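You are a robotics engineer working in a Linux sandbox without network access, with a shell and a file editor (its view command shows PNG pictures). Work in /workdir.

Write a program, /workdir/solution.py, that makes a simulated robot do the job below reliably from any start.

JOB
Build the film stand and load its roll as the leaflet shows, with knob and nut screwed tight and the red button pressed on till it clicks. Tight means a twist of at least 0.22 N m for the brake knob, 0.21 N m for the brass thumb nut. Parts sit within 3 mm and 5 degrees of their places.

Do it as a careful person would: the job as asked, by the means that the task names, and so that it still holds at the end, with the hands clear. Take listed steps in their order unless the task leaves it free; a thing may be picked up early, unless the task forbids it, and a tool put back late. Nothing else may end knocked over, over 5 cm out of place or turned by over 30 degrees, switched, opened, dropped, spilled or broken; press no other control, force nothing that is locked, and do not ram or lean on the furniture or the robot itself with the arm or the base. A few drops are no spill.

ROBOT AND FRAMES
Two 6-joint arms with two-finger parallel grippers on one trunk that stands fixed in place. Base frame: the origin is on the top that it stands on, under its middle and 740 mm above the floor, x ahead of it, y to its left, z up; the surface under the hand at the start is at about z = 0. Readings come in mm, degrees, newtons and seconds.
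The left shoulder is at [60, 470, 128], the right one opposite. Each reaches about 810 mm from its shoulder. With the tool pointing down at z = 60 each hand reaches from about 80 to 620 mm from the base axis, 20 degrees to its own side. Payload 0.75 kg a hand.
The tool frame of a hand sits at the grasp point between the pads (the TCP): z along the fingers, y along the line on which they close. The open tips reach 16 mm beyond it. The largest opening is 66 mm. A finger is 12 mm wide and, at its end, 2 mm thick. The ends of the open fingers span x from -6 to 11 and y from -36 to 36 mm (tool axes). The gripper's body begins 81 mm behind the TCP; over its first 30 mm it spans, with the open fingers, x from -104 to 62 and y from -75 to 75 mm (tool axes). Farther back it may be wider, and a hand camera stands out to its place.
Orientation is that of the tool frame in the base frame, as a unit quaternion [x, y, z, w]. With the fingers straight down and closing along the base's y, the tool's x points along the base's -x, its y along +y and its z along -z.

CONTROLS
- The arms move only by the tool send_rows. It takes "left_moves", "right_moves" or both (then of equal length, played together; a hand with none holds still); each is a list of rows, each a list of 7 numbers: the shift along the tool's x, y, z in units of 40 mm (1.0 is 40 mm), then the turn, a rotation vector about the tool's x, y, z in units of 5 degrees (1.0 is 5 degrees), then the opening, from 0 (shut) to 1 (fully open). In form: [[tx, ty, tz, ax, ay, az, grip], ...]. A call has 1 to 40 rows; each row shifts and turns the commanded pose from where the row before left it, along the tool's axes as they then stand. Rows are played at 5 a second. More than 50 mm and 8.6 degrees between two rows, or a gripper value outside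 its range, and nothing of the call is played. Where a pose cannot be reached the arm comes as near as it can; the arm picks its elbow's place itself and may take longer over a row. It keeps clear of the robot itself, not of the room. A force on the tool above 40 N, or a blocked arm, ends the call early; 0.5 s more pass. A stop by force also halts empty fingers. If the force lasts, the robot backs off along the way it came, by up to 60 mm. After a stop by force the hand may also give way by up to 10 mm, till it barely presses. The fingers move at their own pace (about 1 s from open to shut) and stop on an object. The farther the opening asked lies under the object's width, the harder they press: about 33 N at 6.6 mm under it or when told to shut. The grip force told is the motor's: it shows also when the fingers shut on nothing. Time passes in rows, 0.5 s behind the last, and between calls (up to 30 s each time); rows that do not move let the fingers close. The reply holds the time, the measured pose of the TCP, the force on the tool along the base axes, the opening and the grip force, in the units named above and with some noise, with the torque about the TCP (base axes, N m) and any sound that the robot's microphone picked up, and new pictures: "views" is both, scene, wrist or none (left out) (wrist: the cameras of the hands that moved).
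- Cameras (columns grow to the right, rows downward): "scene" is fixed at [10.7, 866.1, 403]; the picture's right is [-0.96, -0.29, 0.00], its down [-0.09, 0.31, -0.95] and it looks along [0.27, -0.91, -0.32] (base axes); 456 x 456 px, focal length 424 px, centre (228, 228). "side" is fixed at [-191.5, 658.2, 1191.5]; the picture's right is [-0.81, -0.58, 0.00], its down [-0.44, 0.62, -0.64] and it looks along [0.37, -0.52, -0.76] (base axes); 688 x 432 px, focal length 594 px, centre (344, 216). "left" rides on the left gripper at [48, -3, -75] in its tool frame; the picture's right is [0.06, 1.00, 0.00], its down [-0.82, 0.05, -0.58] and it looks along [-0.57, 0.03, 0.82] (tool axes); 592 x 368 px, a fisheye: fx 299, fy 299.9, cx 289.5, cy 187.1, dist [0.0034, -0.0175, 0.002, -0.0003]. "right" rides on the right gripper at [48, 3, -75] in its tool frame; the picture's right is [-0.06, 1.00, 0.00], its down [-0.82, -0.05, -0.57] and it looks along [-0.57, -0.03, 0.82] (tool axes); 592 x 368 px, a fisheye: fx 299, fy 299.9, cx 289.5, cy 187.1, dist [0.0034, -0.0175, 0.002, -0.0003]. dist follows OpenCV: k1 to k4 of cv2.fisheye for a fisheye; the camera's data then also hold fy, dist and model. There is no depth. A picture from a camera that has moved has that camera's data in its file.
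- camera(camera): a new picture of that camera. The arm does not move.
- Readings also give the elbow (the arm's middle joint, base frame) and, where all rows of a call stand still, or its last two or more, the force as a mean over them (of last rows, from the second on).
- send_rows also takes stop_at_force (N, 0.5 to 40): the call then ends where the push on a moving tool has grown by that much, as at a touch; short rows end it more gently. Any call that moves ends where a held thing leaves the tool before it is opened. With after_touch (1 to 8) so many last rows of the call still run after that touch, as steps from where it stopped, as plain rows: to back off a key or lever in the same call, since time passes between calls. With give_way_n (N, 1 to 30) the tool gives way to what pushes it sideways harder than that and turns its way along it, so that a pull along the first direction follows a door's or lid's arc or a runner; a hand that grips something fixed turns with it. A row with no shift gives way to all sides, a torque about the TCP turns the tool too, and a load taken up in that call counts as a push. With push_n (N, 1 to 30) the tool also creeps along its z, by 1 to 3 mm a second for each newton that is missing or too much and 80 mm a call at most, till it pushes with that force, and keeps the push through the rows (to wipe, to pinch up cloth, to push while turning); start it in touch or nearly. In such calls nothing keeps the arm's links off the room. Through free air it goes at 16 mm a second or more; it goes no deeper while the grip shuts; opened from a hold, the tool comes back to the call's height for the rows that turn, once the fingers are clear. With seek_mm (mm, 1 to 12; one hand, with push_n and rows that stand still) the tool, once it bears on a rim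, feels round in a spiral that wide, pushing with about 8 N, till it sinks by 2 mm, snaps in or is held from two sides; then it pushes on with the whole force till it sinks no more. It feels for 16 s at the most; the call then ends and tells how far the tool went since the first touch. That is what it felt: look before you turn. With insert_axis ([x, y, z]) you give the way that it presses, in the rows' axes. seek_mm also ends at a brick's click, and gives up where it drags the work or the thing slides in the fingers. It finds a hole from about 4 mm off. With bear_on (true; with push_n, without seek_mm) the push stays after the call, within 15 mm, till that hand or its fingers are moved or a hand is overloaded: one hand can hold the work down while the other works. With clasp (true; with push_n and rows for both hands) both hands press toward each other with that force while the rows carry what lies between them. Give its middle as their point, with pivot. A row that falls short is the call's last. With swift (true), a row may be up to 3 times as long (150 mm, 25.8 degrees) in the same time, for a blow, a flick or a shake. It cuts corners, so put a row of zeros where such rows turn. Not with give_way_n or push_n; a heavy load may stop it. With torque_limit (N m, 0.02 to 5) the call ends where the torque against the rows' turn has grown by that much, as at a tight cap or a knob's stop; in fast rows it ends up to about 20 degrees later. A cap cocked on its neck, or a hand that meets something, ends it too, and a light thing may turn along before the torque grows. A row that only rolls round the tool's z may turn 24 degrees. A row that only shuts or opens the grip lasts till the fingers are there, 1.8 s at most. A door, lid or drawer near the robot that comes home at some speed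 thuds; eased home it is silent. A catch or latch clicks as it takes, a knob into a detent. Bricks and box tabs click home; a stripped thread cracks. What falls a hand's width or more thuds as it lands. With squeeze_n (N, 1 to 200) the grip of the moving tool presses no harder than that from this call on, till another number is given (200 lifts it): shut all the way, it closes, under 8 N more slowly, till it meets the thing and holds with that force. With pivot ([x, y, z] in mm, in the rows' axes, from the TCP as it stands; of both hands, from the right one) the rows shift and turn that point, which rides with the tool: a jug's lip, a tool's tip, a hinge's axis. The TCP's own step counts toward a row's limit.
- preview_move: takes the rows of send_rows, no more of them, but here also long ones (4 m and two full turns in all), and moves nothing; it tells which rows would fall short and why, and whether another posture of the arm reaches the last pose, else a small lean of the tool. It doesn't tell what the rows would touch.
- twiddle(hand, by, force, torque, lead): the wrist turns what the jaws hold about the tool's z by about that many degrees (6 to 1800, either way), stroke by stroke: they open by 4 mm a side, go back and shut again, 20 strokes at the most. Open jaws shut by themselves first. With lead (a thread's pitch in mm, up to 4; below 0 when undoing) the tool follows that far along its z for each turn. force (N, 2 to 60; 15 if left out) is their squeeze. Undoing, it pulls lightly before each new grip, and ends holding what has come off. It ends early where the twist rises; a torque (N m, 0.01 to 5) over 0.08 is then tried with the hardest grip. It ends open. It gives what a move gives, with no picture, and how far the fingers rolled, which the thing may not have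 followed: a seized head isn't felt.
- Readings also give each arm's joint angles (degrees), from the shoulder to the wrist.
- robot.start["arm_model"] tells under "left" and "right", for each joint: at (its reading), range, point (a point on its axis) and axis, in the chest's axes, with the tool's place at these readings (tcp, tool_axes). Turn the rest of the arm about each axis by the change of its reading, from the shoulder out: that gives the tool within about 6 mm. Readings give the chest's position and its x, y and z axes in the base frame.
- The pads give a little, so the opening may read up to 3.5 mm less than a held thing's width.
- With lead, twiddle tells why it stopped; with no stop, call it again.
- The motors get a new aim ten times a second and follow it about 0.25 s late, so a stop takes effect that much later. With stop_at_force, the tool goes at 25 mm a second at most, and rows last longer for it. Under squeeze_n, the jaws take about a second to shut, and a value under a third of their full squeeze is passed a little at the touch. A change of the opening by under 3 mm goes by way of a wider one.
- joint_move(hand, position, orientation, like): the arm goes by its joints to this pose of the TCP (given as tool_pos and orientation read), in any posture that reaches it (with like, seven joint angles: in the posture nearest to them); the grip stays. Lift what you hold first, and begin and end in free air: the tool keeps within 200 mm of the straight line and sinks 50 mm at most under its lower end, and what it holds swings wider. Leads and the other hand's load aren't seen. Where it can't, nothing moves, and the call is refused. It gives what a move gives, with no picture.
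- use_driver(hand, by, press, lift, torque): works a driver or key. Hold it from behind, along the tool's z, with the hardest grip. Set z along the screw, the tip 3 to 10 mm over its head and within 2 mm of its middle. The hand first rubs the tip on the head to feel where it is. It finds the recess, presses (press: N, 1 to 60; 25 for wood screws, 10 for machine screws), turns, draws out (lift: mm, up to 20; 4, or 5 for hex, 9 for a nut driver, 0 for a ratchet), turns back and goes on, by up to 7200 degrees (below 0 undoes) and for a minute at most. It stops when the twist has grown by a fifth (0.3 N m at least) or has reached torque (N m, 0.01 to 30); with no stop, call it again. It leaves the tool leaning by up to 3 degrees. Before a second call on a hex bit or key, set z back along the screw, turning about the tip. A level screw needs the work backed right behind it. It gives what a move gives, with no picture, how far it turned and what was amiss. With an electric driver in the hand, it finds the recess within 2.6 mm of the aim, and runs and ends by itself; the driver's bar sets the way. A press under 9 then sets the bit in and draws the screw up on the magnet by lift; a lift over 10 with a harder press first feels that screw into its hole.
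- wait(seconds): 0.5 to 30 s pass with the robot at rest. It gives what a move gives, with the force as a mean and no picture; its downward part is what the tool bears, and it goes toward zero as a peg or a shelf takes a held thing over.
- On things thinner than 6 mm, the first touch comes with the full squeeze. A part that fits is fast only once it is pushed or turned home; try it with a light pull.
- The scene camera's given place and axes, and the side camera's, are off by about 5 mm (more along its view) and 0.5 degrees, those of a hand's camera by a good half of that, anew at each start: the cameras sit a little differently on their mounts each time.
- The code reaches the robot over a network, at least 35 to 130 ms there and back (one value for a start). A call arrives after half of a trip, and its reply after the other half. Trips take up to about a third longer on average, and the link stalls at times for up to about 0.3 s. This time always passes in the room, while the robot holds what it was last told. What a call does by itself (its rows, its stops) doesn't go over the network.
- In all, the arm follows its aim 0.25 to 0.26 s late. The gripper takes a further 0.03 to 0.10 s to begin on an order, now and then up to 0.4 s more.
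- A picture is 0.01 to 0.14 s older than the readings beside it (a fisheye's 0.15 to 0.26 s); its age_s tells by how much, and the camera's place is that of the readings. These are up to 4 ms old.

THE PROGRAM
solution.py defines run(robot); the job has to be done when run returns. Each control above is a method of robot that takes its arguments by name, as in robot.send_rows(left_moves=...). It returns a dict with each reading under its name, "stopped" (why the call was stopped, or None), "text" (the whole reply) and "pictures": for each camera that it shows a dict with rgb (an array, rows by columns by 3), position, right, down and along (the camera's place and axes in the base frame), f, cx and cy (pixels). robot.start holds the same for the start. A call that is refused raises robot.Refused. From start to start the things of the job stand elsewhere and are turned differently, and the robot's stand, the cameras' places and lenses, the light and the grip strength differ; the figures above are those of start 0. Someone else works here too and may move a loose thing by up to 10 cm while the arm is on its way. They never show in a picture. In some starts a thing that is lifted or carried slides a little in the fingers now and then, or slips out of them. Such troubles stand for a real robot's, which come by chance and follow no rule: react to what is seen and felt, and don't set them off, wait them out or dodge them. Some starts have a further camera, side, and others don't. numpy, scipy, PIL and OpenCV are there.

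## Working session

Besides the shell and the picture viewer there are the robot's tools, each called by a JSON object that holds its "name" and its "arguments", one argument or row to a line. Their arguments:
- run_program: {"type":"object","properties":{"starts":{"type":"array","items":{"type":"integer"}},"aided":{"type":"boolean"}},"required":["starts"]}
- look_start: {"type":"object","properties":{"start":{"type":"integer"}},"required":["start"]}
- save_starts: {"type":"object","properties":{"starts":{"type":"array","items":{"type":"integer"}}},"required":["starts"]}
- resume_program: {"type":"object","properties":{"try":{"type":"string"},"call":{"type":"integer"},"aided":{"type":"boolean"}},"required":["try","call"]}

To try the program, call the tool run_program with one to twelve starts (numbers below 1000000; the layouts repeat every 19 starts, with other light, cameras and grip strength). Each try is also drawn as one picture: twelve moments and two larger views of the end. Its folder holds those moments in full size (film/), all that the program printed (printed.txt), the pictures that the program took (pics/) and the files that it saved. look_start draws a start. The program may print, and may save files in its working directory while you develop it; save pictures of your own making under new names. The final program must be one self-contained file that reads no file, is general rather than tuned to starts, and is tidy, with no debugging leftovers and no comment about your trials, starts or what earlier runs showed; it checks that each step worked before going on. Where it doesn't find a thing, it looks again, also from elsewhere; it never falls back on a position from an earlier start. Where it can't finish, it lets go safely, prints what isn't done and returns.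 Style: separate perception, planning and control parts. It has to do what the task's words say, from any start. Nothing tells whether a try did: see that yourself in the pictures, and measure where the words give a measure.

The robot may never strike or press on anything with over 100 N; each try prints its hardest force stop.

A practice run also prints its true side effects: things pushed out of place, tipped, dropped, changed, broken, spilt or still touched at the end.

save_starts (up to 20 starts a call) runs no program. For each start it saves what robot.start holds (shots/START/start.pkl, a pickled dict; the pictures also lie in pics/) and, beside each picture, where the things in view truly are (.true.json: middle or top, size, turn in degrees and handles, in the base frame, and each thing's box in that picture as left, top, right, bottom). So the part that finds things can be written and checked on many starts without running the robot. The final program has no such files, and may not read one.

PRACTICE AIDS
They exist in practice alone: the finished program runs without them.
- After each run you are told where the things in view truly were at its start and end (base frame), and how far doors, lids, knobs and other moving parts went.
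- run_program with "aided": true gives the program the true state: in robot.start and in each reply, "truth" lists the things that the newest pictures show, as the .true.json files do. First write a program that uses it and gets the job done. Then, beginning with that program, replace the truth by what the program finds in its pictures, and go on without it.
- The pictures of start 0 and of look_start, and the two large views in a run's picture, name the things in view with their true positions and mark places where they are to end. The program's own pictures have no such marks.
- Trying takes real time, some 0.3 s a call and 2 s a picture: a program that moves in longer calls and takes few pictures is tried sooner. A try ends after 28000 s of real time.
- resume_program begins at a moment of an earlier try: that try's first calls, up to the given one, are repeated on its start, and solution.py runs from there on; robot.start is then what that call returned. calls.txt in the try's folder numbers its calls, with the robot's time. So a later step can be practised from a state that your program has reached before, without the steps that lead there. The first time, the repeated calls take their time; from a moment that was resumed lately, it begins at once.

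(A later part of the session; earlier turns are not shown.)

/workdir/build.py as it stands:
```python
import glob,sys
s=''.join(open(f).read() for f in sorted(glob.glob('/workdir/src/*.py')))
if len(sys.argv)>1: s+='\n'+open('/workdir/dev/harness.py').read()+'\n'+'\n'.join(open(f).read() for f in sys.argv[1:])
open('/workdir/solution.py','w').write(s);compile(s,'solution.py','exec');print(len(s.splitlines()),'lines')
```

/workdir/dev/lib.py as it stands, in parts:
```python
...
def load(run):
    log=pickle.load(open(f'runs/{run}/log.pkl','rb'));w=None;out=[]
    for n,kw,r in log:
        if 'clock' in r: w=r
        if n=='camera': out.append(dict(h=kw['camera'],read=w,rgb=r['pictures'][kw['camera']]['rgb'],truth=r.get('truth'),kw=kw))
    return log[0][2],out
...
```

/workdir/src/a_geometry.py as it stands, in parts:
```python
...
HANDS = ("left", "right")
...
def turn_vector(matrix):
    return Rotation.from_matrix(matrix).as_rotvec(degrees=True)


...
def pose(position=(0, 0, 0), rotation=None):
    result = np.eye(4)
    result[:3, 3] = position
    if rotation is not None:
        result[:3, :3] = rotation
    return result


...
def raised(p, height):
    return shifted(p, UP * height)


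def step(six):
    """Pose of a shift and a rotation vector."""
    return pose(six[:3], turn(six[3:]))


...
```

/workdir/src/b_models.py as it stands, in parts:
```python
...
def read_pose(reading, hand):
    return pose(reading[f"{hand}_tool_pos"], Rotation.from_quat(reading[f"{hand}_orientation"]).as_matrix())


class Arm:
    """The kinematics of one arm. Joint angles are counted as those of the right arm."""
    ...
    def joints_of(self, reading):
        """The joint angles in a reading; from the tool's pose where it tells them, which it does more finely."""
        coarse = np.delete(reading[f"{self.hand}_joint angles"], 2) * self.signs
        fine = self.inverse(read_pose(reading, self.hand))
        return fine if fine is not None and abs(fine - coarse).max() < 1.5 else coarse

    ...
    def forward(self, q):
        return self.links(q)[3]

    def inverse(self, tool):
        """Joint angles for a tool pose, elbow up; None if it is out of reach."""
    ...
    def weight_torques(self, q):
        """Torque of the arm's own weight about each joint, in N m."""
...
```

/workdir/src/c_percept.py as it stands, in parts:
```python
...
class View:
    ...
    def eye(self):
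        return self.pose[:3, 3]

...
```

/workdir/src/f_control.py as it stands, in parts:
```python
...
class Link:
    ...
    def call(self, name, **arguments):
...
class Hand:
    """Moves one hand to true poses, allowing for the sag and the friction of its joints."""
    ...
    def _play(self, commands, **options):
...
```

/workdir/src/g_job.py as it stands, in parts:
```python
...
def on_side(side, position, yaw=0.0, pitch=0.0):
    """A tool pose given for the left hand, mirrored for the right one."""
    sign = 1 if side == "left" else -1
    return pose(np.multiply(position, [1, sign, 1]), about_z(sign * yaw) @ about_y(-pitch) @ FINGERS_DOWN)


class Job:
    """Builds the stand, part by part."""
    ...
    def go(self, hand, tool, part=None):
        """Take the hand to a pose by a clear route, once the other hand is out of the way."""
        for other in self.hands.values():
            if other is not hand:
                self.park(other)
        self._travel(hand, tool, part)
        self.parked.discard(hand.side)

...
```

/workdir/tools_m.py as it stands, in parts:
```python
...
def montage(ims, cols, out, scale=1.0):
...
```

View /workdir/runs/009_start6/film.png

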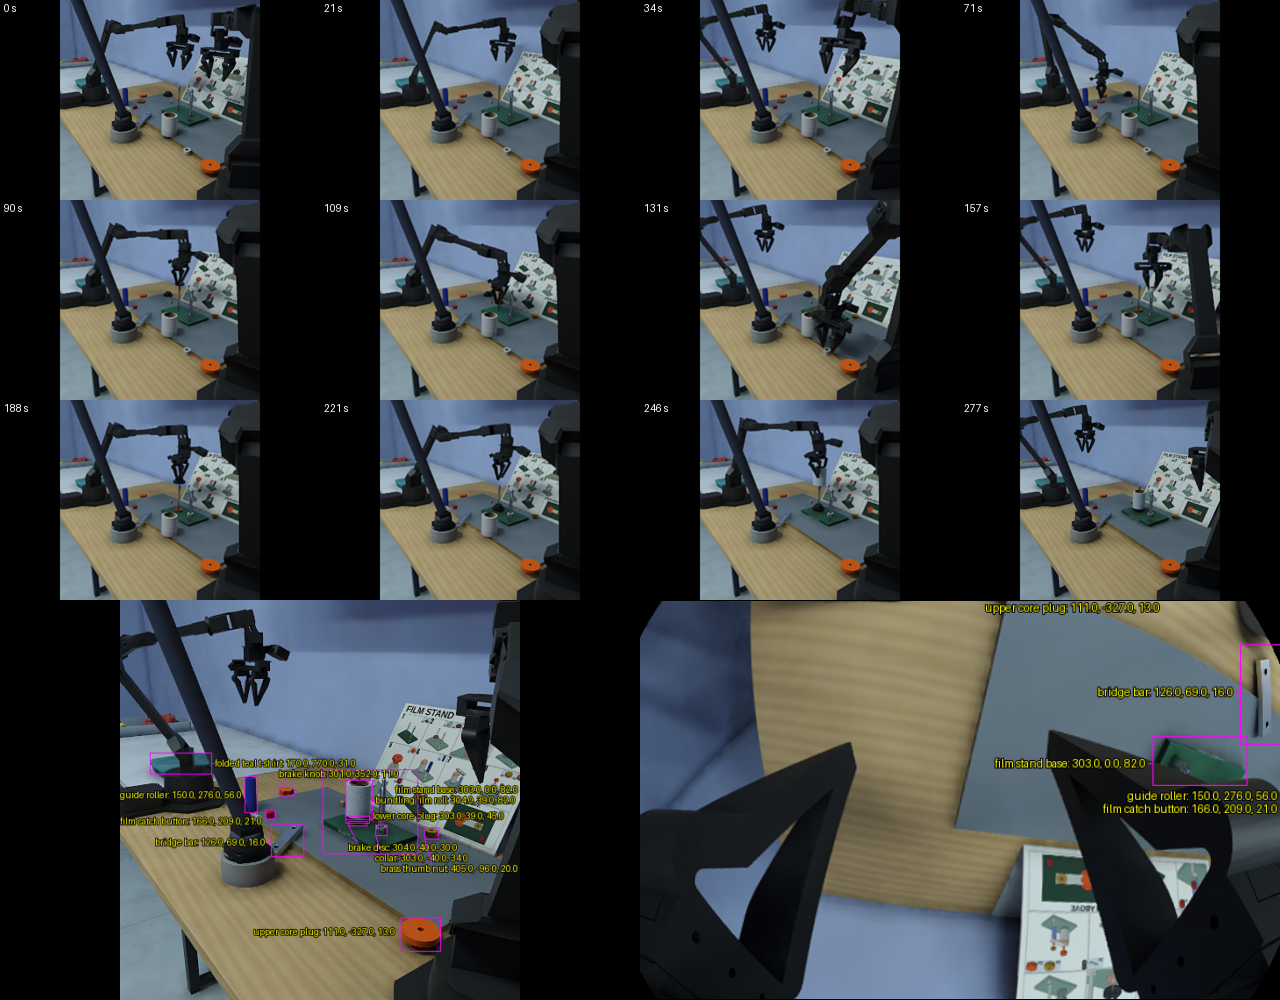

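```bash
cd /workdir && cat tools_m.py; ls shots/*/pics/*side.png | tr '\n' ' '; python3 - <<'E'
import cv2,numpy as np,glob
fs=sorted(glob.glob('/workdir/shots/*/pics/000_side.png'),key=lambda f:int(f.split('/')[3]))
ims=[]
for f in fs[:12]:
    im=cv2.resize(cv2.imread(f),(516,324));cv2.putText(im,f.split('/')[3],(5,25),0,1,(0,255,255),2);ims.append(im)
while len(ims)%3: ims.append(ims[0]*0)
cv2.imwrite('/workdir/tmp/m.png',np.vstack([np.hstack(ims[i:i+3]) for i in range(0,len(ims),3)]))
E
```

```text
import cv2, numpy as np, pickle, json, glob, os
def montage(ims, cols, out, scale=1.0):
    h=max(i.shape[0] for i in ims); w=max(i.shape[1] for i in ims)
    rows=(len(ims)+cols-1)//cols
    M=np.zeros((rows*h,cols*w,3),np.uint8)
    for k,i in enumerate(ims):
        M[k//cols*h:k//cols*h+i.shape[0],k%cols*w:k%cols*w+i.shape[1]]=i
    if scale!=1: M=cv2.resize(M,None,fx=scale,fy=scale,interpolation=cv2.INTER_AREA if scale<1 else cv2.INTER_CUBIC)
    cv2.imwrite(out,M)
shots/0/pics/000_side.png shots/1/pics/000_side.png shots/10/pics/000_side.png shots/11/pics/000_side.png shots/12/pics/000_side.png shots/13/pics/000_side.png shots/14/pics/000_side.png shots/15/pics/000_side.png shots/16/pics/000_side.png shots/17/pics/000_side.png shots/18/pics/000_side.png shots/2/pics/000_side.png shots/3/pics/000_side.png shots/4/pics/000_side.png shots/5/pics/000_side.png shots/6/pics/000_side.png shots/7/pics/000_side.png shots/8/pics/000_side.png shots/9/pics/000_side.png 
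```

View /workdir/tmp/m.png

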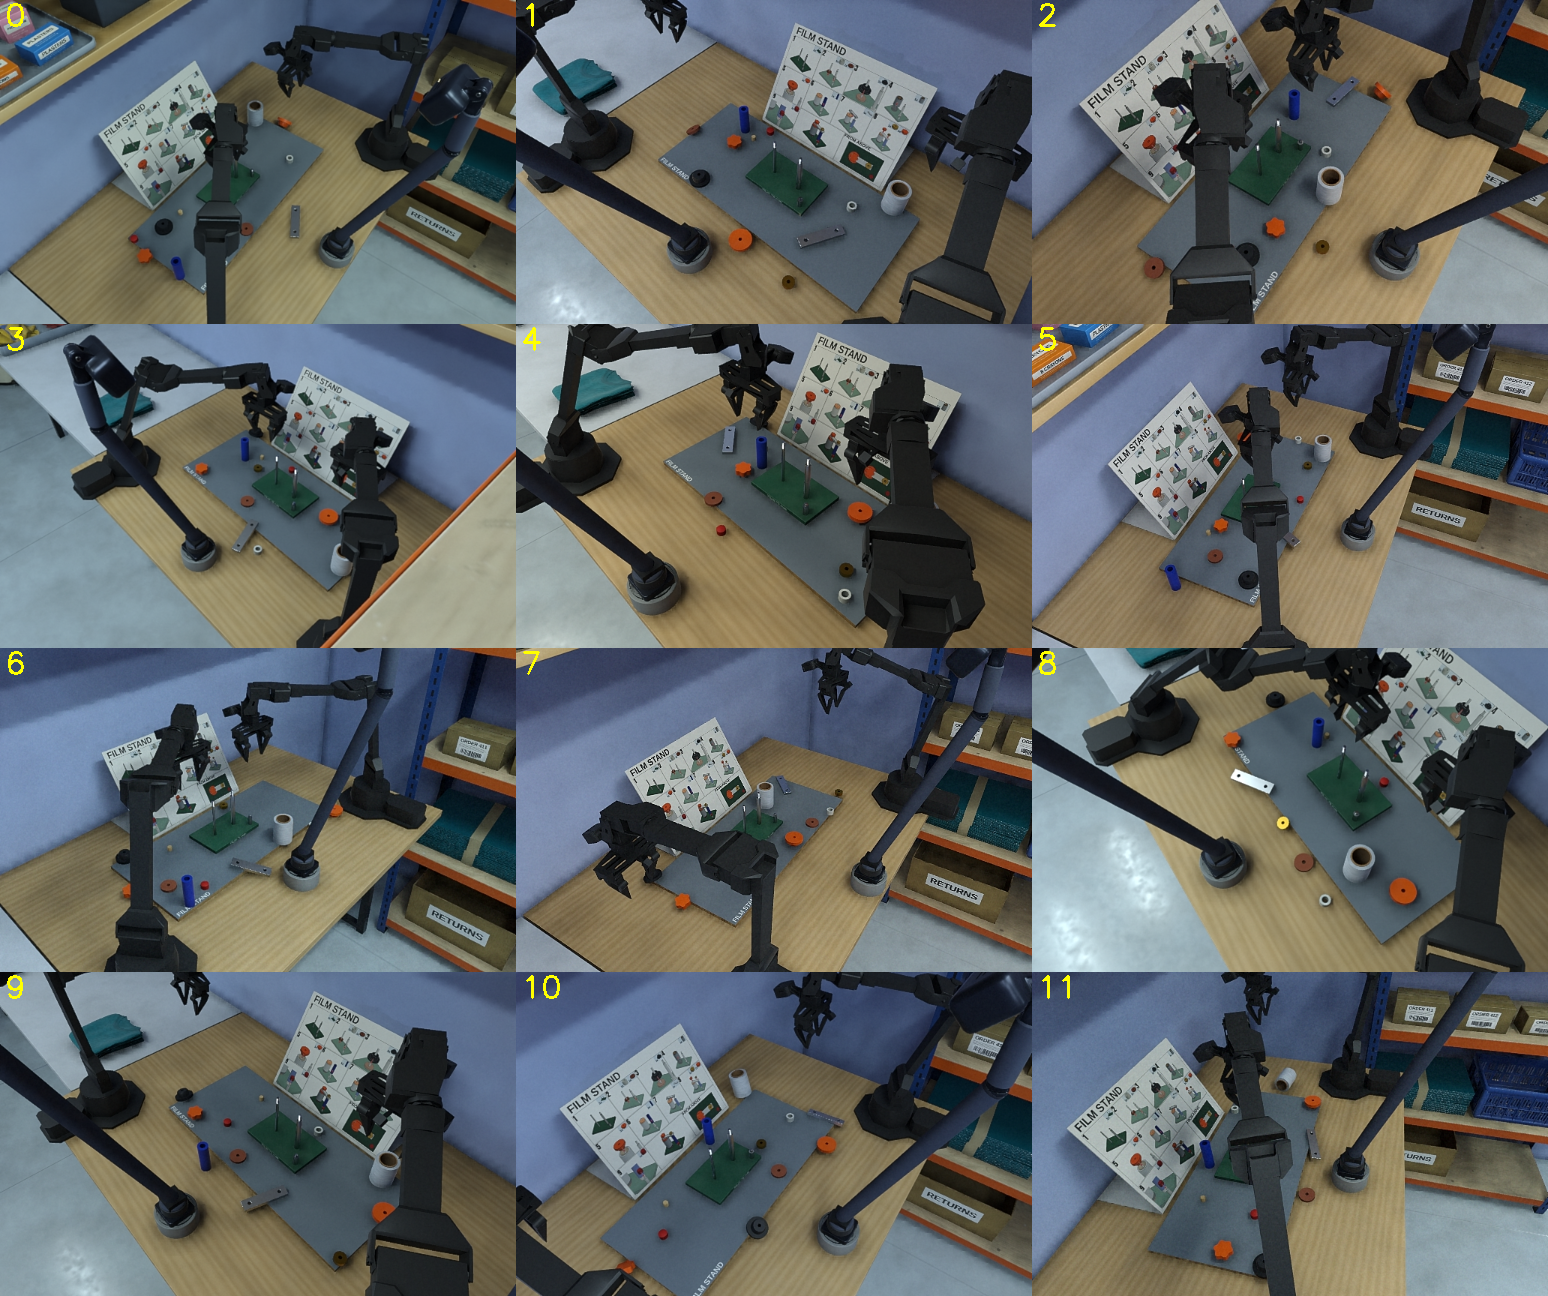

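```bash
cd /workdir && cat > tmp/t23.py <<'E'
import cv2,numpy as np,json
from tools_m import montage
ims=[]
for s in (6,11,2,0):
    c=json.load(open(f'shots/{s}/pics/000_side.json'));im=cv2.resize(cv2.imread(f'shots/{s}/pics/000_side.png'),None,fx=1.15,fy=1.15)
    def pr(p):
        d=np.array(p,float)-c['position'];z=d@c['along'];return (int(1.15*(c['cx']+c['f']*(d@c['right'])/z)),int(1.15*(c['cy']+c['f']*(d@c['down'])/z)))
    for y,col in((-550,(0,255,0)),(-600,(0,255,255)),(-650,(0,0,255))): cv2.line(im,pr((-150,y,0)),pr((700,y,0)),col,1)
    for x,col in((700,(0,255,0)),(750,(0,255,255)),(800,(0,0,255))): cv2.line(im,pr((x,-600,0)),pr((x,600,0)),col,1)
    for r,z in((105,0),(105,20),(60,80)): cv2.polylines(im,[np.array([pr((60+r*np.cos(a),-470+r*np.sin(a),z)) for a in np.linspace(0,6.3,30)])],0,(255,0,255),1)
    ims.append(im);print(s,c['position'])
montage(ims,2,'tmp/m.png')
E
python3 tmp/t23.py
```

```text
6 [-525.5, 760.2, 848.3]
11 [16.9, 636.4, 740.4]
2 [1.4, 412.5, 924.3]
0 [-191.5, 658.2, 1191.5]
```

View /workdir/tmp/m.png

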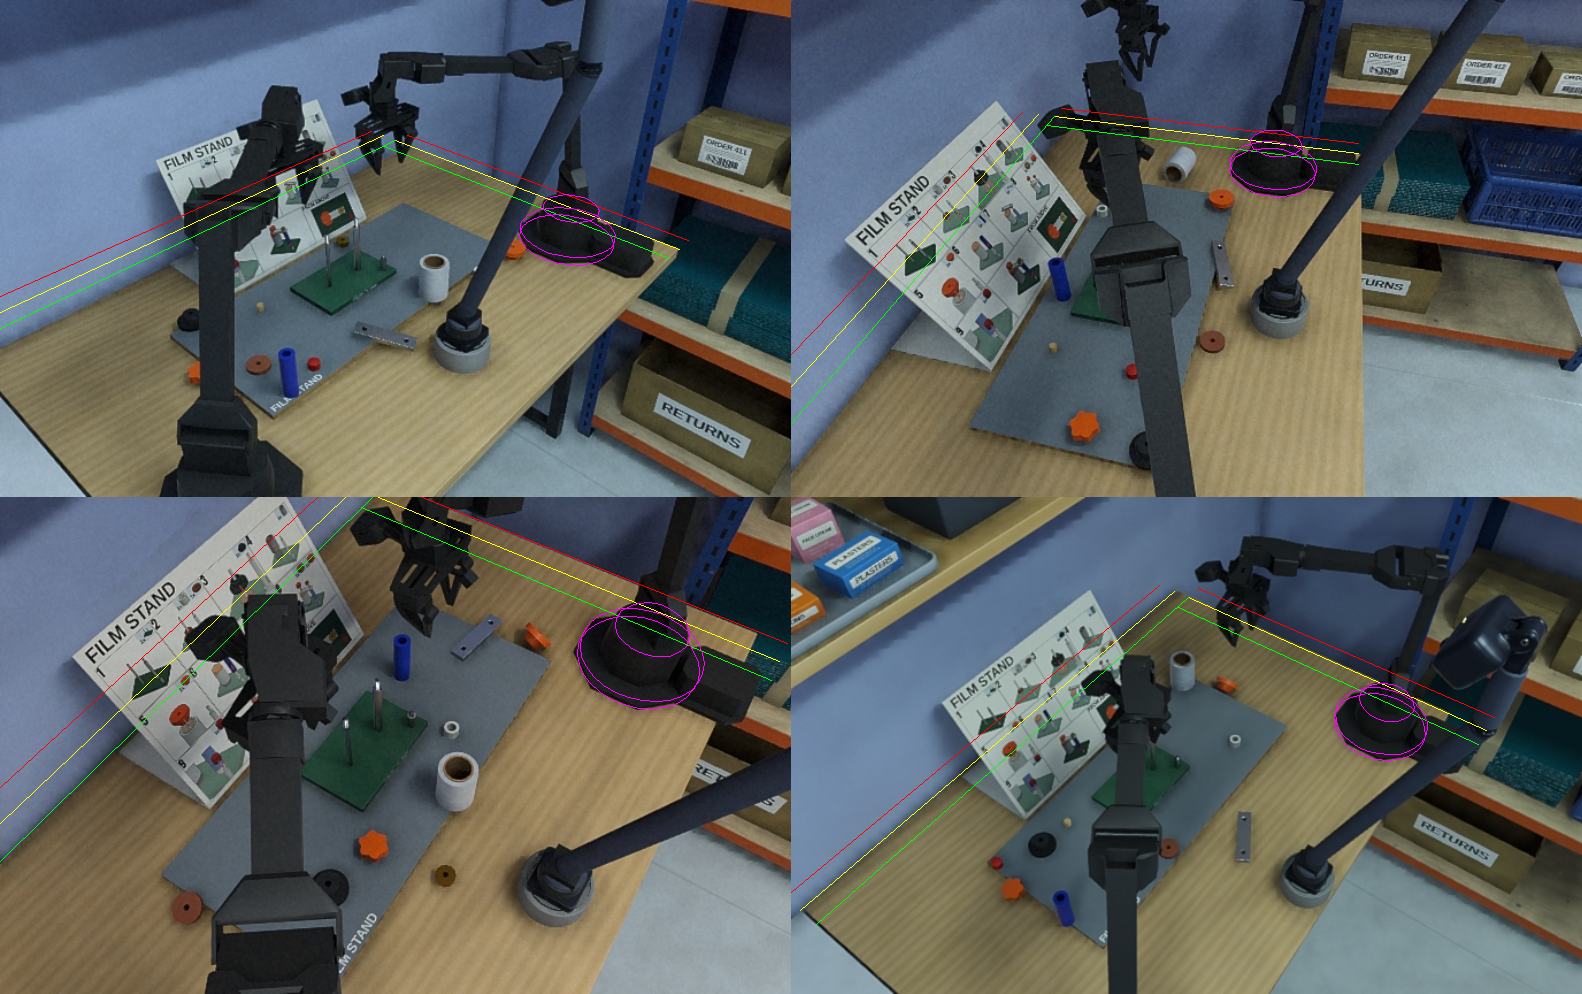

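```bash
cd /workdir && cat >> dev/lib.py <<'E'
def track(run):
    """commands in joint space per call"""
    log=pickle.load(open(f'runs/{run}/log.pkl','rb'));st=log[0][2];A={h:Arm(h,pickle.load(open('shots/0/start.pkl','rb'))) for h in HANDS};C={h:read_pose(st,h) for h in HANDS};last=st
    for i,(n,kw,r) in enumerate(log):
        if n=='joint_move': C[kw['hand']]=pose(kw['position'],Rotation.from_quat(kw['orientation']).as_matrix())
        if n=='send_rows':
            h=[k for k in kw if k.endswith('_moves')][0][:-6];Q=[A[h].inverse(C[h])]
            for row in kw[h+'_moves']: C[h]=C[h]@step(np.array(row[:6])*[40,40,40,5,5,5]);Q.append(A[h].inverse(C[h]))
            yield i,h,A[h],Q,A[h].joints_of(last),A[h].joints_of(r),r,kw
            if r['stopped']: C[h]=read_pose(r,h)
        if 'clock' in r: last=r
E
cat > tmp/t24.py <<'E'
exec(open('dev/lib.py').read())
for i,h,a,Q,q0,q,r,kw in track(sys.argv[1]):
    if int(sys.argv[2])<=i<=int(sys.argv[3]):
        print(i,h[0],len(Q)-1,'moved',q-q0,'last cmd step',Q[-1]-Q[max(0,len(Q)-6)],'lead',(Q[-1]-q+Hand.SAG*a.weight_torques(q)),'z %.1f'%r[h+'_tool_pos'][2])
print(q)
E
python3 tmp/t24.py 009_start6 44 60;python3 tmp/t24.py 009_start6 101 117
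```

```text
44 l 14 moved [-13.56  36.52 -72.64   0.64  36.16  16.98] last cmd step [ -5.43  17.28 -25.39   0.01   8.08   7.12] lead [-0.15  1.05 -1.41  0.01  1.11  0.13] z 179.9
47 l 7 moved [-0.19  0.13  2.14 -0.2  -1.21 -0.12] last cmd step [ 0.64  0.08  2.52  1.07 -1.87  1.06] lead [ 0.2   0.92 -0.51  0.38  0.21  0.23] z 167.8
48 l 7 moved [ 0.15  0.51 -1.61  0.27  0.85 -0.14] last cmd step [ 0.64  0.08  2.52  1.07 -1.87  1.06] lead [ 0.1   0.41  0.62  0.19 -0.36  0.38] z 171.7
49 l 7 moved [-0.06 -0.09  0.2  -0.1  -0.17  0.2 ] last cmd step [ 0.64  1.32  2.52  1.07 -1.87  1.06] lead [ 0.12  0.5   0.77  0.22 -0.43  0.27] z 171.4
50 l 7 moved [-0.12  0.02  0.31  0.04 -0.18  0.05] last cmd step [ 0.64  1.32  2.52  1.07 -1.87  1.06] lead [ 0.23  0.48  0.68  0.16 -0.39  0.19] z 169.6
51 l 7 moved [-0.09 -0.09  0.54  0.   -0.44  0.03] last cmd step [ 0.64  1.32  2.52  1.07 -1.87  1.06] lead [0.39 0.57 0.18 0.12 0.02 0.1 ] z 167.6
54 l 7 moved [ 0.27  0.13 -0.43 -0.1   0.52  0.25] last cmd step [ 0.64  1.32  2.52  1.07 -1.87  1.06] lead [ 0.24  0.41  0.38  0.22 -0.28  0.11] z 168.8
55 l 7 moved [-0.23  0.06  0.12  0.01 -0.45 -0.22] last cmd step [ 0.64  1.32  2.52  1.07 -1.87  1.06] lead [0.43 0.35 0.26 0.26 0.08 0.3 ] z 167.6
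56 l 7 moved [ 0.47 -0.16  0.05  0.17  0.08  0.53] last cmd step [ 0.64  1.32  2.52  1.07 -1.87  1.06] lead [ 0.07  0.51  0.13  0.13  0.17 -0.12] z 168.7
57 l 7 moved [-0.28 -0.34  0.26 -0.11  0.01 -0.44] last cmd step [ 0.64  1.32  2.52  1.07 -1.87  1.06] lead [ 0.16  0.85 -0.23  0.18  0.29  0.11] z 170.3
58 l 7 moved [ 0.05  0.03  0.05 -0.05  0.03  0.05] last cmd step [ 0.64  0.08  2.52  1.07 -1.87  1.06] lead [ 0.1   0.82 -0.54  0.24  0.39  0.11] z 169.8
59 l 6 moved [ 0.03 -0.09  1.82  0.01 -1.99 -0.04] last cmd step [-0.3   0.13  1.35  0.05 -1.56  0.02] lead [-0.21  0.86 -0.46  0.27  0.36  0.17] z 161.0
60 l 16 moved [  0.02   2.42  11.37   0.04 -13.73   0.34] last cmd step [-0.03  1.14  2.53  0.02 -3.62 -0.01] lead [-0.23  0.9   0.29  0.24 -0.49 -0.26] z 81.0
[ 33.86 -36.97 117.33   0.92  98.4   20.56]
101 l 16 moved [-33.64  10.87 -38.99  -0.04  27.66  10.97] last cmd step [-9.58  4.53 -8.87 -0.49  4.21  3.35] lead [-0.03  1.4  -2.12 -0.05  1.23  0.2 ] z 187.4
104 l 7 moved [ 0.07 -0.11  2.05  0.69 -2.22  0.21] last cmd step [ 0.64 -1.36  1.53  1.07 -1.42  1.06] lead [ 0.06 -0.62  0.23  0.15  0.08  0.06] z 177.2
105 l 7 moved [-0.06  0.09  0.24 -0.12  0.12 -0.22] last cmd step [ 0.64 -1.36  2.57  1.07 -1.9   1.06] lead [ 0.08 -0.71 -0.19  0.23  0.15  0.18] z 175.2
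106 l 7 moved [-0.03 -0.15 -0.96  0.12  0.65 -0.06] last cmd step [ 0.64 -0.12  2.57  1.07 -1.9   1.06] lead [ 0.1  -0.55  0.44  0.13 -0.38  0.28] z 181.5
107 l 7 moved [ 0.13 -0.09  0.19 -0.4  -0.32  0.28] last cmd step [ 0.64 -1.36  2.57  1.07 -1.9   1.06] lead [-0.01 -0.47  0.5   0.49 -0.34  0.07] z 181.3
108 l 7 moved [-0.45 -0.32  0.42  0.28 -0.62 -0.26] last cmd step [ 0.64 -1.36  2.57  1.07 -1.9   1.06] lead [ 0.37 -0.16  0.22  0.41  0.21  0.24] z 181.8
111 l 7 moved [ 0.48  4.39 -7.92  0.29  8.03  0.57] last cmd step [ 0.64 -1.51  2.84  1.07 -2.02  1.06] lead [ 0.05 -0.6   0.55  0.24 -0.22 -0.05] z 185.3
112 l 7 moved [-0.18  0.39  0.45 -0.08 -0.24 -0.07] last cmd step [ 0.64 -1.51  2.84  1.07 -2.02  1.06] lead [ 0.11 -0.99  0.25  0.23 -0.11 -0.13] z 179.6
113 l 7 moved [-0.07 -0.27  0.22 -0.11 -0.27 -0.33] last cmd step [ 0.64 -0.27  2.84  1.07 -2.02  1.06] lead [ 0.17 -0.72 -0.09  0.29  0.17  0.09] z 180.8
114 l 7 moved [ 0.06 -0.   -0.65  0.26  0.4  -0.08] last cmd step [ 0.64 -1.51  2.84  1.07 -2.02  1.06] lead [ 0.14 -0.72  0.31  0.05 -0.06  0.26] z 184.1
115 l 7 moved [ 0.1  -0.01 -0.42 -0.41  0.47  0.33] last cmd step [ 0.64 -1.51  2.84  1.07 -2.02  1.06] lead [ 0.04 -0.72  0.87  0.32 -0.61  0.07] z 186.4
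116 l 7 moved [-0.16  0.05  3.4   0.39 -2.99 -0.48] last cmd step [-0.31 -0.24  2.13  0.12 -1.92 -0.53] lead [-0.11 -1.06  0.47  0.03 -0.29  0.02] z 168.3
117 l 16 moved [  0.06   0.51  15.45  -0.18 -17.09   0.46] last cmd step [ 0.01  0.81  3.09 -0.06 -4.03  0.1 ] lead [-0.17  1.19 -0.09 -0.25  0.38 -0.03] z 83.1
[ 33.86 -36.97 117.33   0.92  98.4   20.56]
```

```bash
cd /workdir && cat > tmp/t24.py <<'E'
exec(open('dev/lib.py').read())
log=pickle.load(open(f'runs/{sys.argv[1]}/log.pkl','rb'))
for i,h,a,Q,q0,q,r,kw in track(sys.argv[1]):
    if int(sys.argv[2])<=i<=int(sys.argv[3]):
        t0=[l[2]['clock'] for l in log[:i] if 'clock' in l[2]][-1]
        print(i,h[0],len(Q)-1,'dt %.1f'%(r['clock']-t0),'q0',q0[[1,2,4]],'cmd',*[x[[1,2,4]] for x in (Q[1],Q[-3],Q[-1])],'q',q[[1,2,4]],r[h+'_wrist_force'],[l for l in r['text'].splitlines() if not l.startswith(('left','right','chest','clock'))])
E
python3 tmp/t24.py 009_start6 44 60;python3 tmp/t24.py 009_start6 101 117
```

```text
44 l 14 dt 3.7 q0 [ -7.76 130.63  57.62] cmd [ -9.87 128.16  60.43] [26.35 59.7  93.72] [28.8  56.11 94.86] q [28.76 57.98 93.78] [-8.8, 14.6, -5.4] []
47 l 7 dt 2.1 q0 [28.78 57.92 93.81] cmd [28.73 56.58 94.67] [28.8  58.88 93.01] [28.81 59.1  92.8 ] q [28.91 60.07 92.61] [3.7, -7.9, 8.4] []
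48 l 7 dt 2.0 q0 [28.91 60.07 92.61] cmd [28.73 56.1  94.95] [28.8  58.4  93.28] [28.81 58.62 93.07] q [29.42 58.46 93.46] [1.3, -2.0, 3.6] []
49 l 7 dt 2.0 q0 [29.42 58.46 93.46] cmd [27.49 56.45 94.71] [28.8  58.75 93.04] [28.81 58.97 92.83] q [29.33 58.66 93.29] [1.2, -1.8, 4.4] []
50 l 7 dt 2.0 q0 [29.33 58.66 93.29] cmd [27.49 56.67 94.57] [28.8  58.97 92.91] [28.81 59.2  92.7 ] q [29.35 58.97 93.11] [-0.3, -1.4, 4.7] []
51 l 7 dt 2.0 q0 [29.35 58.97 93.11] cmd [27.49 56.71 94.54] [28.8  59.01 92.88] [28.81 59.23 92.67] q [29.26 59.51 92.67] [5.3, -9.0, 9.9] []
54 l 7 dt 2.1 q0 [29.26 59.51 92.67] cmd [27.46 56.47 94.75] [28.77 58.77 93.09] [28.78 58.99 92.88] q [29.39 59.07 93.19] [-7.0, 10.6, -3.0] []
55 l 7 dt 2.0 q0 [29.39 59.07 93.19] cmd [27.46 56.48 94.66] [28.77 58.78 93.  ] [28.78 59.   92.79] q [29.45 59.2  92.74] [3.2, -7.2, 6.4] []
56 l 7 dt 2.0 q0 [29.45 59.2  92.74] cmd [27.46 56.41 94.84] [28.77 58.71 93.18] [28.78 58.93 92.97] q [29.29 59.25 92.82] [1.5, -4.4, 4.5] []
57 l 7 dt 2.0 q0 [29.29 59.25 92.82] cmd [27.46 56.3  94.97] [28.77 58.6  93.31] [28.78 58.82 93.1 ] q [28.95 59.51 92.83] [0.3, -0.8, 4.8] []
58 l 7 dt 1.9 q0 [28.95 59.51 92.83] cmd [28.7  56.04 95.1 ] [28.77 58.34 93.43] [28.78 58.57 93.22] q [28.98 59.56 92.85] [2.1, -2.9, 4.2] []
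59 l 6 dt 1.8 q0 [28.98 59.56 92.85] cmd [28.61 59.11 92.76] [28.7  60.13 91.59] [28.74 60.46 91.2 ] q [28.89 61.38 90.86] [-0.2, 0.3, 2.0] []
60 l 16 dt 3.8 q0 [28.89 61.38 90.86] cmd [28.53 61.62 90.1 ] [30.87 72.01 77.52] [31.18 72.6  76.63] q [31.31 72.75 77.14] [1.0, -0.6, 5.4] []
101 l 16 dt 4.1 q0 [17.37 96.42 66.95] cmd [15.3  94.13 69.13] [28.03 56.03 95.26] [28.63 54.86 95.82] q [28.24 57.43 94.62] [-8.5, 14.2, -6.9] []
104 l 7 dt 2.2 q0 [28.41 57.21 94.83] cmd [28.03 57.49 94.08] [26.69 58.79 92.87] [26.68 59.02 92.66] q [28.3  59.25 92.61] [7.0, -12.9, 4.2] []
105 l 7 dt 1.9 q0 [28.3  59.25 92.61] cmd [28.03 56.27 94.75] [26.69 58.62 93.06] [26.68 58.85 92.85] q [28.39 59.5  92.73] [10.0, -19.2, 4.4] []
106 l 7 dt 2.0 q0 [28.39 59.5  92.73] cmd [26.79 55.95 94.87] [26.69 58.29 93.18] [26.68 58.52 92.97] q [28.24 58.54 93.38] [8.7, -14.4, 4.1] []
107 l 7 dt 2.0 q0 [28.24 58.54 93.38] cmd [28.03 56.2  94.6 ] [26.69 58.54 92.91] [26.68 58.77 92.7 ] q [28.15 58.73 93.07] [8.5, -14.6, 6.8] []
108 l 7 dt 2.0 q0 [28.15 58.73 93.07] cmd [28.03 56.34 94.51] [26.69 58.68 92.83] [26.68 58.91 92.62] q [27.83 59.15 92.44] [7.4, -16.2, 9.2] []
111 l 7 dt 2.1 q0 [27.81 59.16 92.45] cmd [ 32.06  48.5  102.28] [ 30.6   51.07 100.49] [ 30.56  51.34 100.26] q [ 32.2   51.24 100.48] [8.4, -13.1, 5.2] []
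112 l 7 dt 2.0 q0 [ 32.2   51.24 100.48] cmd [ 32.06  48.65 102.14] [ 30.6   51.22 100.35] [ 30.56  51.49 100.12] q [ 32.6   51.7  100.24] [11.4, -20.6, 4.4] []
113 l 7 dt 2.0 q0 [ 32.6   51.7  100.24] cmd [ 30.82  48.53 102.15] [ 30.6   51.1  100.36] [ 30.56  51.38 100.13] q [32.33 51.91 99.97] [12.0, -20.3, 5.0] []
114 l 7 dt 1.9 q0 [32.33 51.91 99.97] cmd [ 32.06  48.28 102.32] [ 30.6   50.85 100.54] [ 30.56  51.12 100.31] q [ 32.33  51.26 100.38] [10.0, -16.9, 4.8] []
115 l 7 dt 2.0 q0 [ 32.33  51.26 100.38] cmd [ 32.06  48.42 102.25] [ 30.6   50.99 100.47] [ 30.56  51.26 100.23] q [ 32.32  50.85 100.85] [-2.2, 3.6, -3.9] []
116 l 7 dt 2.0 q0 [ 32.32  50.85 100.85] cmd [30.58 51.58 99.97] [30.31 53.75 98.03] [30.26 54.27 97.56] q [32.37 54.25 97.86] [12.4, -19.7, 4.3] []
117 l 16 dt 3.8 q0 [32.37 54.25 97.86] cmd [30.58 55.71 96.26] [32.8  68.44 82.13] [33.03 69.17 81.14] q [32.88 69.7  80.77] [1.6, -3.6, 5.0] []
```

```bash
cd /workdir && cat > tmp/t25.py <<'E'
exec(open('dev/lib.py').read())
X=[];Y=[];I=[]
for run in sys.argv[1:]:
  for i,h,a,Q,q0,q,r,kw in track(run):
    if r['stopped'] or Q[-1] is None: continue
    T=a.forward(q);J=[]
    for e in np.eye(6):
        T2=a.forward(q+0.01*e);J.append(np.r_[(T2[:3,3]-T[:3,3])/1000/np.radians(.01),turn_vector(T2[:3,:3]@T[:3,:3].T)/.01])
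    tau=np.array(J)@np.r_[r[h+'_wrist_force'],r[h+'_wrist_torque']]
    lead=Q[-1]-q+Hand.SAG*a.weight_torques(q);X.append(tau);Y.append(lead);I.append((run,i))
    if run==sys.argv[1] and (44<=i<=60 or 101<=i<=117): print(i,'tau',tau,'lead',lead)
X=np.array(X);Y=np.array(Y)
for j in range(6):
    p=np.polyfit(X[:,j],Y[:,j],1);print(j,p,'resid',np.std(Y[:,j]-np.polyval(p,X[:,j])).round(2),'tau range',np.percentile(X[:,j],[5,25,50,75,95]))
E
python3 tmp/t25.py 009_start6 009_start5
```

```text
44 tau [-0.15  1.46  4.39  0.06  3.07 -0.04] lead [-0.15  1.05 -1.41  0.01  1.11  0.13]
47 tau [-0.32 -3.51 -3.89 -0.32 -1.42 -0.02] lead [ 0.2   0.92 -0.51  0.38  0.21  0.23]
48 tau [ 0.09 -1.34 -1.18 -0.1  -0.13 -0.03] lead [ 0.1   0.41  0.62  0.19 -0.36  0.38]
49 tau [ 0.07 -1.78 -1.4  -0.08 -0.11 -0.  ] lead [ 0.12  0.5   0.77  0.22 -0.43  0.27]
50 tau [-0.48 -1.96 -1.27 -0.28  0.13 -0.  ] lead [ 0.23  0.48  0.68  0.16 -0.39  0.19]
51 tau [ 0.07 -4.15 -4.61 -0.18 -1.71  0.02] lead [0.39 0.57 0.18 0.12 0.02 0.1 ]
54 tau [-0.44  0.68  3.03 -0.22  2.24  0.05] lead [ 0.24  0.41  0.38  0.22 -0.28  0.11]
55 tau [-0.37 -2.5  -3.04 -0.22 -1.18 -0.02] lead [0.43 0.35 0.26 0.26 0.08 0.3 ]
56 tau [-0.43 -1.77 -1.94 -0.34 -0.62 -0.02] lead [ 0.07  0.51  0.13  0.13  0.17 -0.12]
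57 tau [-0.06 -2.02 -1.27 -0.13  0.17 -0.02] lead [ 0.16  0.85 -0.23  0.18  0.29  0.11]
58 tau [ 0.19 -1.62 -1.62 -0.01 -0.39 -0.01] lead [ 0.1   0.82 -0.54  0.24  0.39  0.11]
59 tau [-0.01 -0.84 -0.36 -0.1   0.24 -0.01] lead [-0.21  0.86 -0.46  0.27  0.36  0.17]
60 tau [ 0.29 -2.4  -1.52 -0.01  0.13 -0.02] lead [-0.23  0.9   0.29  0.24 -0.49 -0.26]
101 tau [-0.21  2.26  4.83  0.12  3.15  0.01] lead [-0.03  1.4  -2.12 -0.05  1.23  0.2 ]
104 tau [-0.16 -1.06 -3.71 -0.25 -2.64 -0.02] lead [ 0.06 -0.62  0.23  0.15  0.08  0.06]
105 tau [-0.38 -0.88 -5.11 -0.37 -4.04 -0.03] lead [ 0.08 -0.71 -0.19  0.23  0.15  0.18]
106 tau [ 0.18 -0.81 -3.98 -0.09 -3.04  0.02] lead [ 0.1  -0.55  0.44  0.13 -0.38  0.28]
107 tau [ 0.1  -2.09 -4.76 -0.17 -3.01 -0.04] lead [-0.01 -0.47  0.5   0.49 -0.34  0.07]
108 tau [-0.73 -3.29 -5.72 -0.47 -3.25 -0.02] lead [ 0.37 -0.16  0.22  0.41  0.21  0.24]
111 tau [ 0.39 -1.37 -3.73 -0.01 -2.71 -0.04] lead [ 0.05 -0.6   0.55  0.24 -0.22 -0.05]
112 tau [-0.19 -0.67 -4.93 -0.2  -4.33  0.02] lead [ 0.11 -0.99  0.25  0.23 -0.11 -0.13]
113 tau [ 0.2  -0.88 -5.06 -0.14 -4.28 -0.02] lead [ 0.17 -0.72 -0.09  0.29  0.17  0.09]
114 tau [ 0.15 -0.96 -4.3  -0.12 -3.53 -0.02] lead [ 0.14 -0.72  0.31  0.05 -0.06  0.26]
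115 tau [-0.04  1.53  1.64 -0.07  0.63 -0.01] lead [ 0.04 -0.72  0.87  0.32 -0.61  0.07]
116 tau [ 0.45 -0.91 -5.16  0.03 -4.28  0.03] lead [-0.11 -1.06  0.47  0.03 -0.29  0.02]
117 tau [-0.22 -2.46 -2.25 -0.04 -0.54  0.01] lead [-0.17  1.19 -0.09 -0.25  0.38 -0.03]
0 [-0.12 -0.02] resid 0.21 tau range [-0.56 -0.21 -0.06  0.1   0.36]
1 [-0.03  0.05] resid 0.7 tau range [-2.4  -1.63 -1.08  0.13  2.37]
2 [-0.1  0. ] resid 0.45 tau range [-5.68 -3.49 -1.66 -0.33  4.72]
3 [-0.73  0.05] resid 0.19 tau range [-0.29 -0.17 -0.07  0.01  0.16]
4 [ 0.03 -0.02] resid 0.35 tau range [-4.72 -2.18 -0.38  0.19  3.48]
5 [-0.76 -0.01] resid 0.31 tau range [-0.06 -0.03 -0.01  0.02  0.05]
```

```bash
cd /workdir && cat > dev/e2.py <<'E'
def experiment(spy):
    job=Job(spy);hand=job.hands['left'];job.go(hand,on_side('left',(303,40,250),-40,0));a=hand.arm
    def rep(tag):
        q=hand.joints;qc=a.inverse(hand.command);lead=qc-q+Hand.SAG*a.weight_torques(q)
        print(tag,'q',q[[0,1,2,4]],'lead',lead,'sum %.2f'%lead[[1,2,4]].sum(),'pos-cmd',a.forward(q)[:3,3]-hand.command[:3,3],hand.link.reading['left_wrist_force'])
    rep('start')
    for k in range(3): hand._play([hand.command]*2);rep('still')
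    for k in range(26): hand._play([raised(hand.command,-1)]);rep('down')
    for k in range(26): hand._play([raised(hand.command,1)]);rep('up  ')
    base=hand.command
    for hold in (1,5):
      for k in range(5):
        hand._play([raised(base,15)]*4);hand._play([raised(base,h) for h in (12,9,6,3,0)]+[base]*hold);rep('ramp%d'%hold)
    for k in range(5):
        hand._play([raised(base,15)]*4);hand._play([base]*3);rep('step')
    for k in range(5):
        hand._play([raised(base,15)]*4);hand._play([raised(base,h) for h in np.arange(14,-.1,-1)]);rep('slow')
    for k in range(5):
        hand._play([raised(base,15)]*4);hand.command=base
        hand.link.call('joint_move',hand='left',position=base[:3,3].tolist(),orientation=Rotation.from_matrix(base[:3,:3]).as_quat().tolist());rep('joint')
E
python3 build.py dev/e2.py
```

```text
1729 lines
```

{"name": "run_program", "arguments": {
  "starts": [6]
}}

```text
start 6: the program ran to its end; ended at 136 s after 109 calls; force stops 0; side effects: none; picture: runs/010_start6/film.png
truly, at the start (base frame, mm): brake disc middle [240.0, 273.0, 16.0], turned 66.0 degrees; lower core plug middle [430.0, 281.0, 24.0], turned -63.0 degrees; bundling film roll middle [143.0, -93.0, 52.0], turned -7.0 degrees; upper core plug middle [111.0, -327.0, 13.0], turned 154.0 degrees; collar middle [120.0, -219.0, 8.0], turned -151.0 degrees; guide roller middle [150.0, 276.0, 56.0], turned -14.0 degrees; bridge bar middle [126.0, 69.0, 16.0], turned -151.0 degrees; brake knob middle [301.0, 352.0, 11.0], turned -86.0 degrees; brass thumb nut middle [405.0, -96.0, 20.0], turned 155.0 degrees; film catch button middle [166.0, 209.0, 21.0], turned 76.0 degrees; film stand base middle [303.0, 0.0, 82.0], turned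 -90.0 degrees; film stand board middle [283.0, 0.0, 13.0], turned -90.0 degrees; film stand leaflet middle [551.0, -14.0, 133.0], turned -90.0 degrees
truly, at the end (base frame, mm): brake disc middle [240.0, 273.0, 16.0], turned 66.0 degrees; lower core plug middle [430.0, 281.0, 24.0], turned -63.0 degrees; bundling film roll middle [143.0, -93.0, 52.0], turned -7.0 degrees; upper core plug middle [111.0, -327.0, 13.0], turned 154.0 degrees; collar middle [120.0, -219.0, 8.0], turned -151.0 degrees; guide roller middle [150.0, 276.0, 56.0], turned -14.0 degrees; bridge bar middle [126.0, 69.0, 16.0], turned -151.0 degrees; brake knob middle [301.0, 352.0, 11.0], turned -86.0 degrees; brass thumb nut middle [405.0, -96.0, 20.0], turned 155.0 degrees; film catch button middle [166.0, 209.0, 21.0], turned 76.0 degrees; film stand base middle [303.0, 0.0, 82.0], turned -90.0 degrees; film stand board middle [283.0, 0.0, 13.0], turned -90.0 degrees; film stand leaflet middle [551.0, -14.0, 133.0], turned -90.0 degrees
d [-0.04 -1.26  0.71  0.11 -0.19 -0.07] sum -0.74 pos-cmd [  2.25  -4.19 -18.57] [12.7, -21.5, 10.2]
ramp5 q [-60.6   33.89  36.5  110.  ] lead [-0.05 -1.16  0.61  0.11 -0.19 -0.13] sum -0.74 pos-cmd [  2.15  -3.79 -18.17] [11.9, -22.4, 9.5]
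ramp5 q [-60.63  33.83  36.73 109.84] lead [-0.02 -1.1   0.38  0.11 -0.03 -0.06] sum -0.74 pos-cmd [  1.95  -3.99 -18.77] [12.7, -22.3, 10.2]
step q [-60.75  33.71  36.74 109.86] lead [ 0.11 -0.98  0.37  0.03 -0.05  0.  ] sum -0.66 pos-cmd [  1.05  -4.09 -17.77] [12.8, -22.4, 10.9]
step q [-60.73  33.76  36.44 110.21] lead [ 0.08 -1.03  0.67  0.11 -0.39  0.  ] sum -0.75 pos-cmd [  0.75  -3.59 -16.67] [12.7, -23.8, 10.2]
step q [-60.67  35.36  33.58 111.46] lead [ 0.03 -2.62  3.53  0.11 -1.65 -0.01] sum -0.74 pos-cmd [  2.95  -6.59 -16.67] [13.0, -23.2, 10.2]
step q [-60.63  33.78  36.55 110.06] lead [-0.02 -1.05  0.56  0.11 -0.25 -0.09] sum -0.74 pos-cmd [  1.65  -3.49 -17.47] [13.0, -21.9, 10.7]
step q [-60.68  33.31  37.33 109.76] lead [ 0.03 -0.58 -0.22  0.11  0.05 -0.04] sum -0.75 pos-cmd [  0.65  -2.59 -17.17] [12.8, -22.6, 10.2]
slow q [-60.68  34.06  36.11 110.22] lead [ 0.03 -1.33  0.99  0.11 -0.41 -0.  ] sum -0.74 pos-cmd [  1.65  -4.39 -17.77] [12.2, -21.6, 9.9]
slow q [-60.7   34.16  36.04 110.11] lead [ 0.06 -1.43  1.07  0.03 -0.29 -0.01] sum -0.65 pos-cmd [  2.05  -4.99 -18.27] [12.0, -21.9, 10.9]
slow q [-60.7   34.74  35.06 110.67] lead [ 0.05 -2.    2.05  0.01 -0.86 -0.06] sum -0.81 pos-cmd [  2.55  -5.69 -18.47] [13.4, -23.7, 10.6]
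slow q [-60.68  34.75  34.77 110.88] lead [ 0.03 -2.02  2.34  0.11 -1.06 -0.01] sum -0.74 pos-cmd [  2.35  -5.59 -17.17] [13.0, -21.9, 10.5]
slow q [-60.68  34.69  35.31 110.47] lead [ 0.04 -1.95  1.8   0.01 -0.66 -0.07] sum -0.81 pos-cmd [  2.75  -5.79 -19.27] [13.1, -23.6, 10.0]
joint q [-60.68  33.6   36.97 109.74] lead [ 0.03 -0.87  0.14  0.03  0.08 -0.07] sum -0.66 pos-cmd [  1.55  -3.59 -17.97] [12.3, -22.7, 9.7]
joint q [-60.69  33.8   36.57 110.09] lead [ 0.04 -1.07  0.54  0.02 -0.28 -0.03] sum -0.82 pos-cmd [  1.45  -3.49 -17.77] [12.4, -23.5, 9.5]
joint q [-60.66  33.74  36.73 109.93] lead [ 0.01 -1.01  0.38  0.11 -0.12 -0.06] sum -0.74 pos-cmd [  1.45  -3.69 -17.97] [12.3, -22.8, 9.2]
joint q [-60.6   33.94  36.39 110.14] lead [-0.05 -1.21  0.72  0.01 -0.33 -0.12] sum -0.82 pos-cmd [  2.35  -3.49 -18.07] [12.9, -22.7, 10.2]
joint q [-60.58  33.65  36.72 110.02] lead [-0.07 -0.92  0.39  0.11 -0.21 -0.15] sum -0.75 pos-cmd [  1.85  -2.89 -17.17] [13.1, -22.7, 10.3]
```

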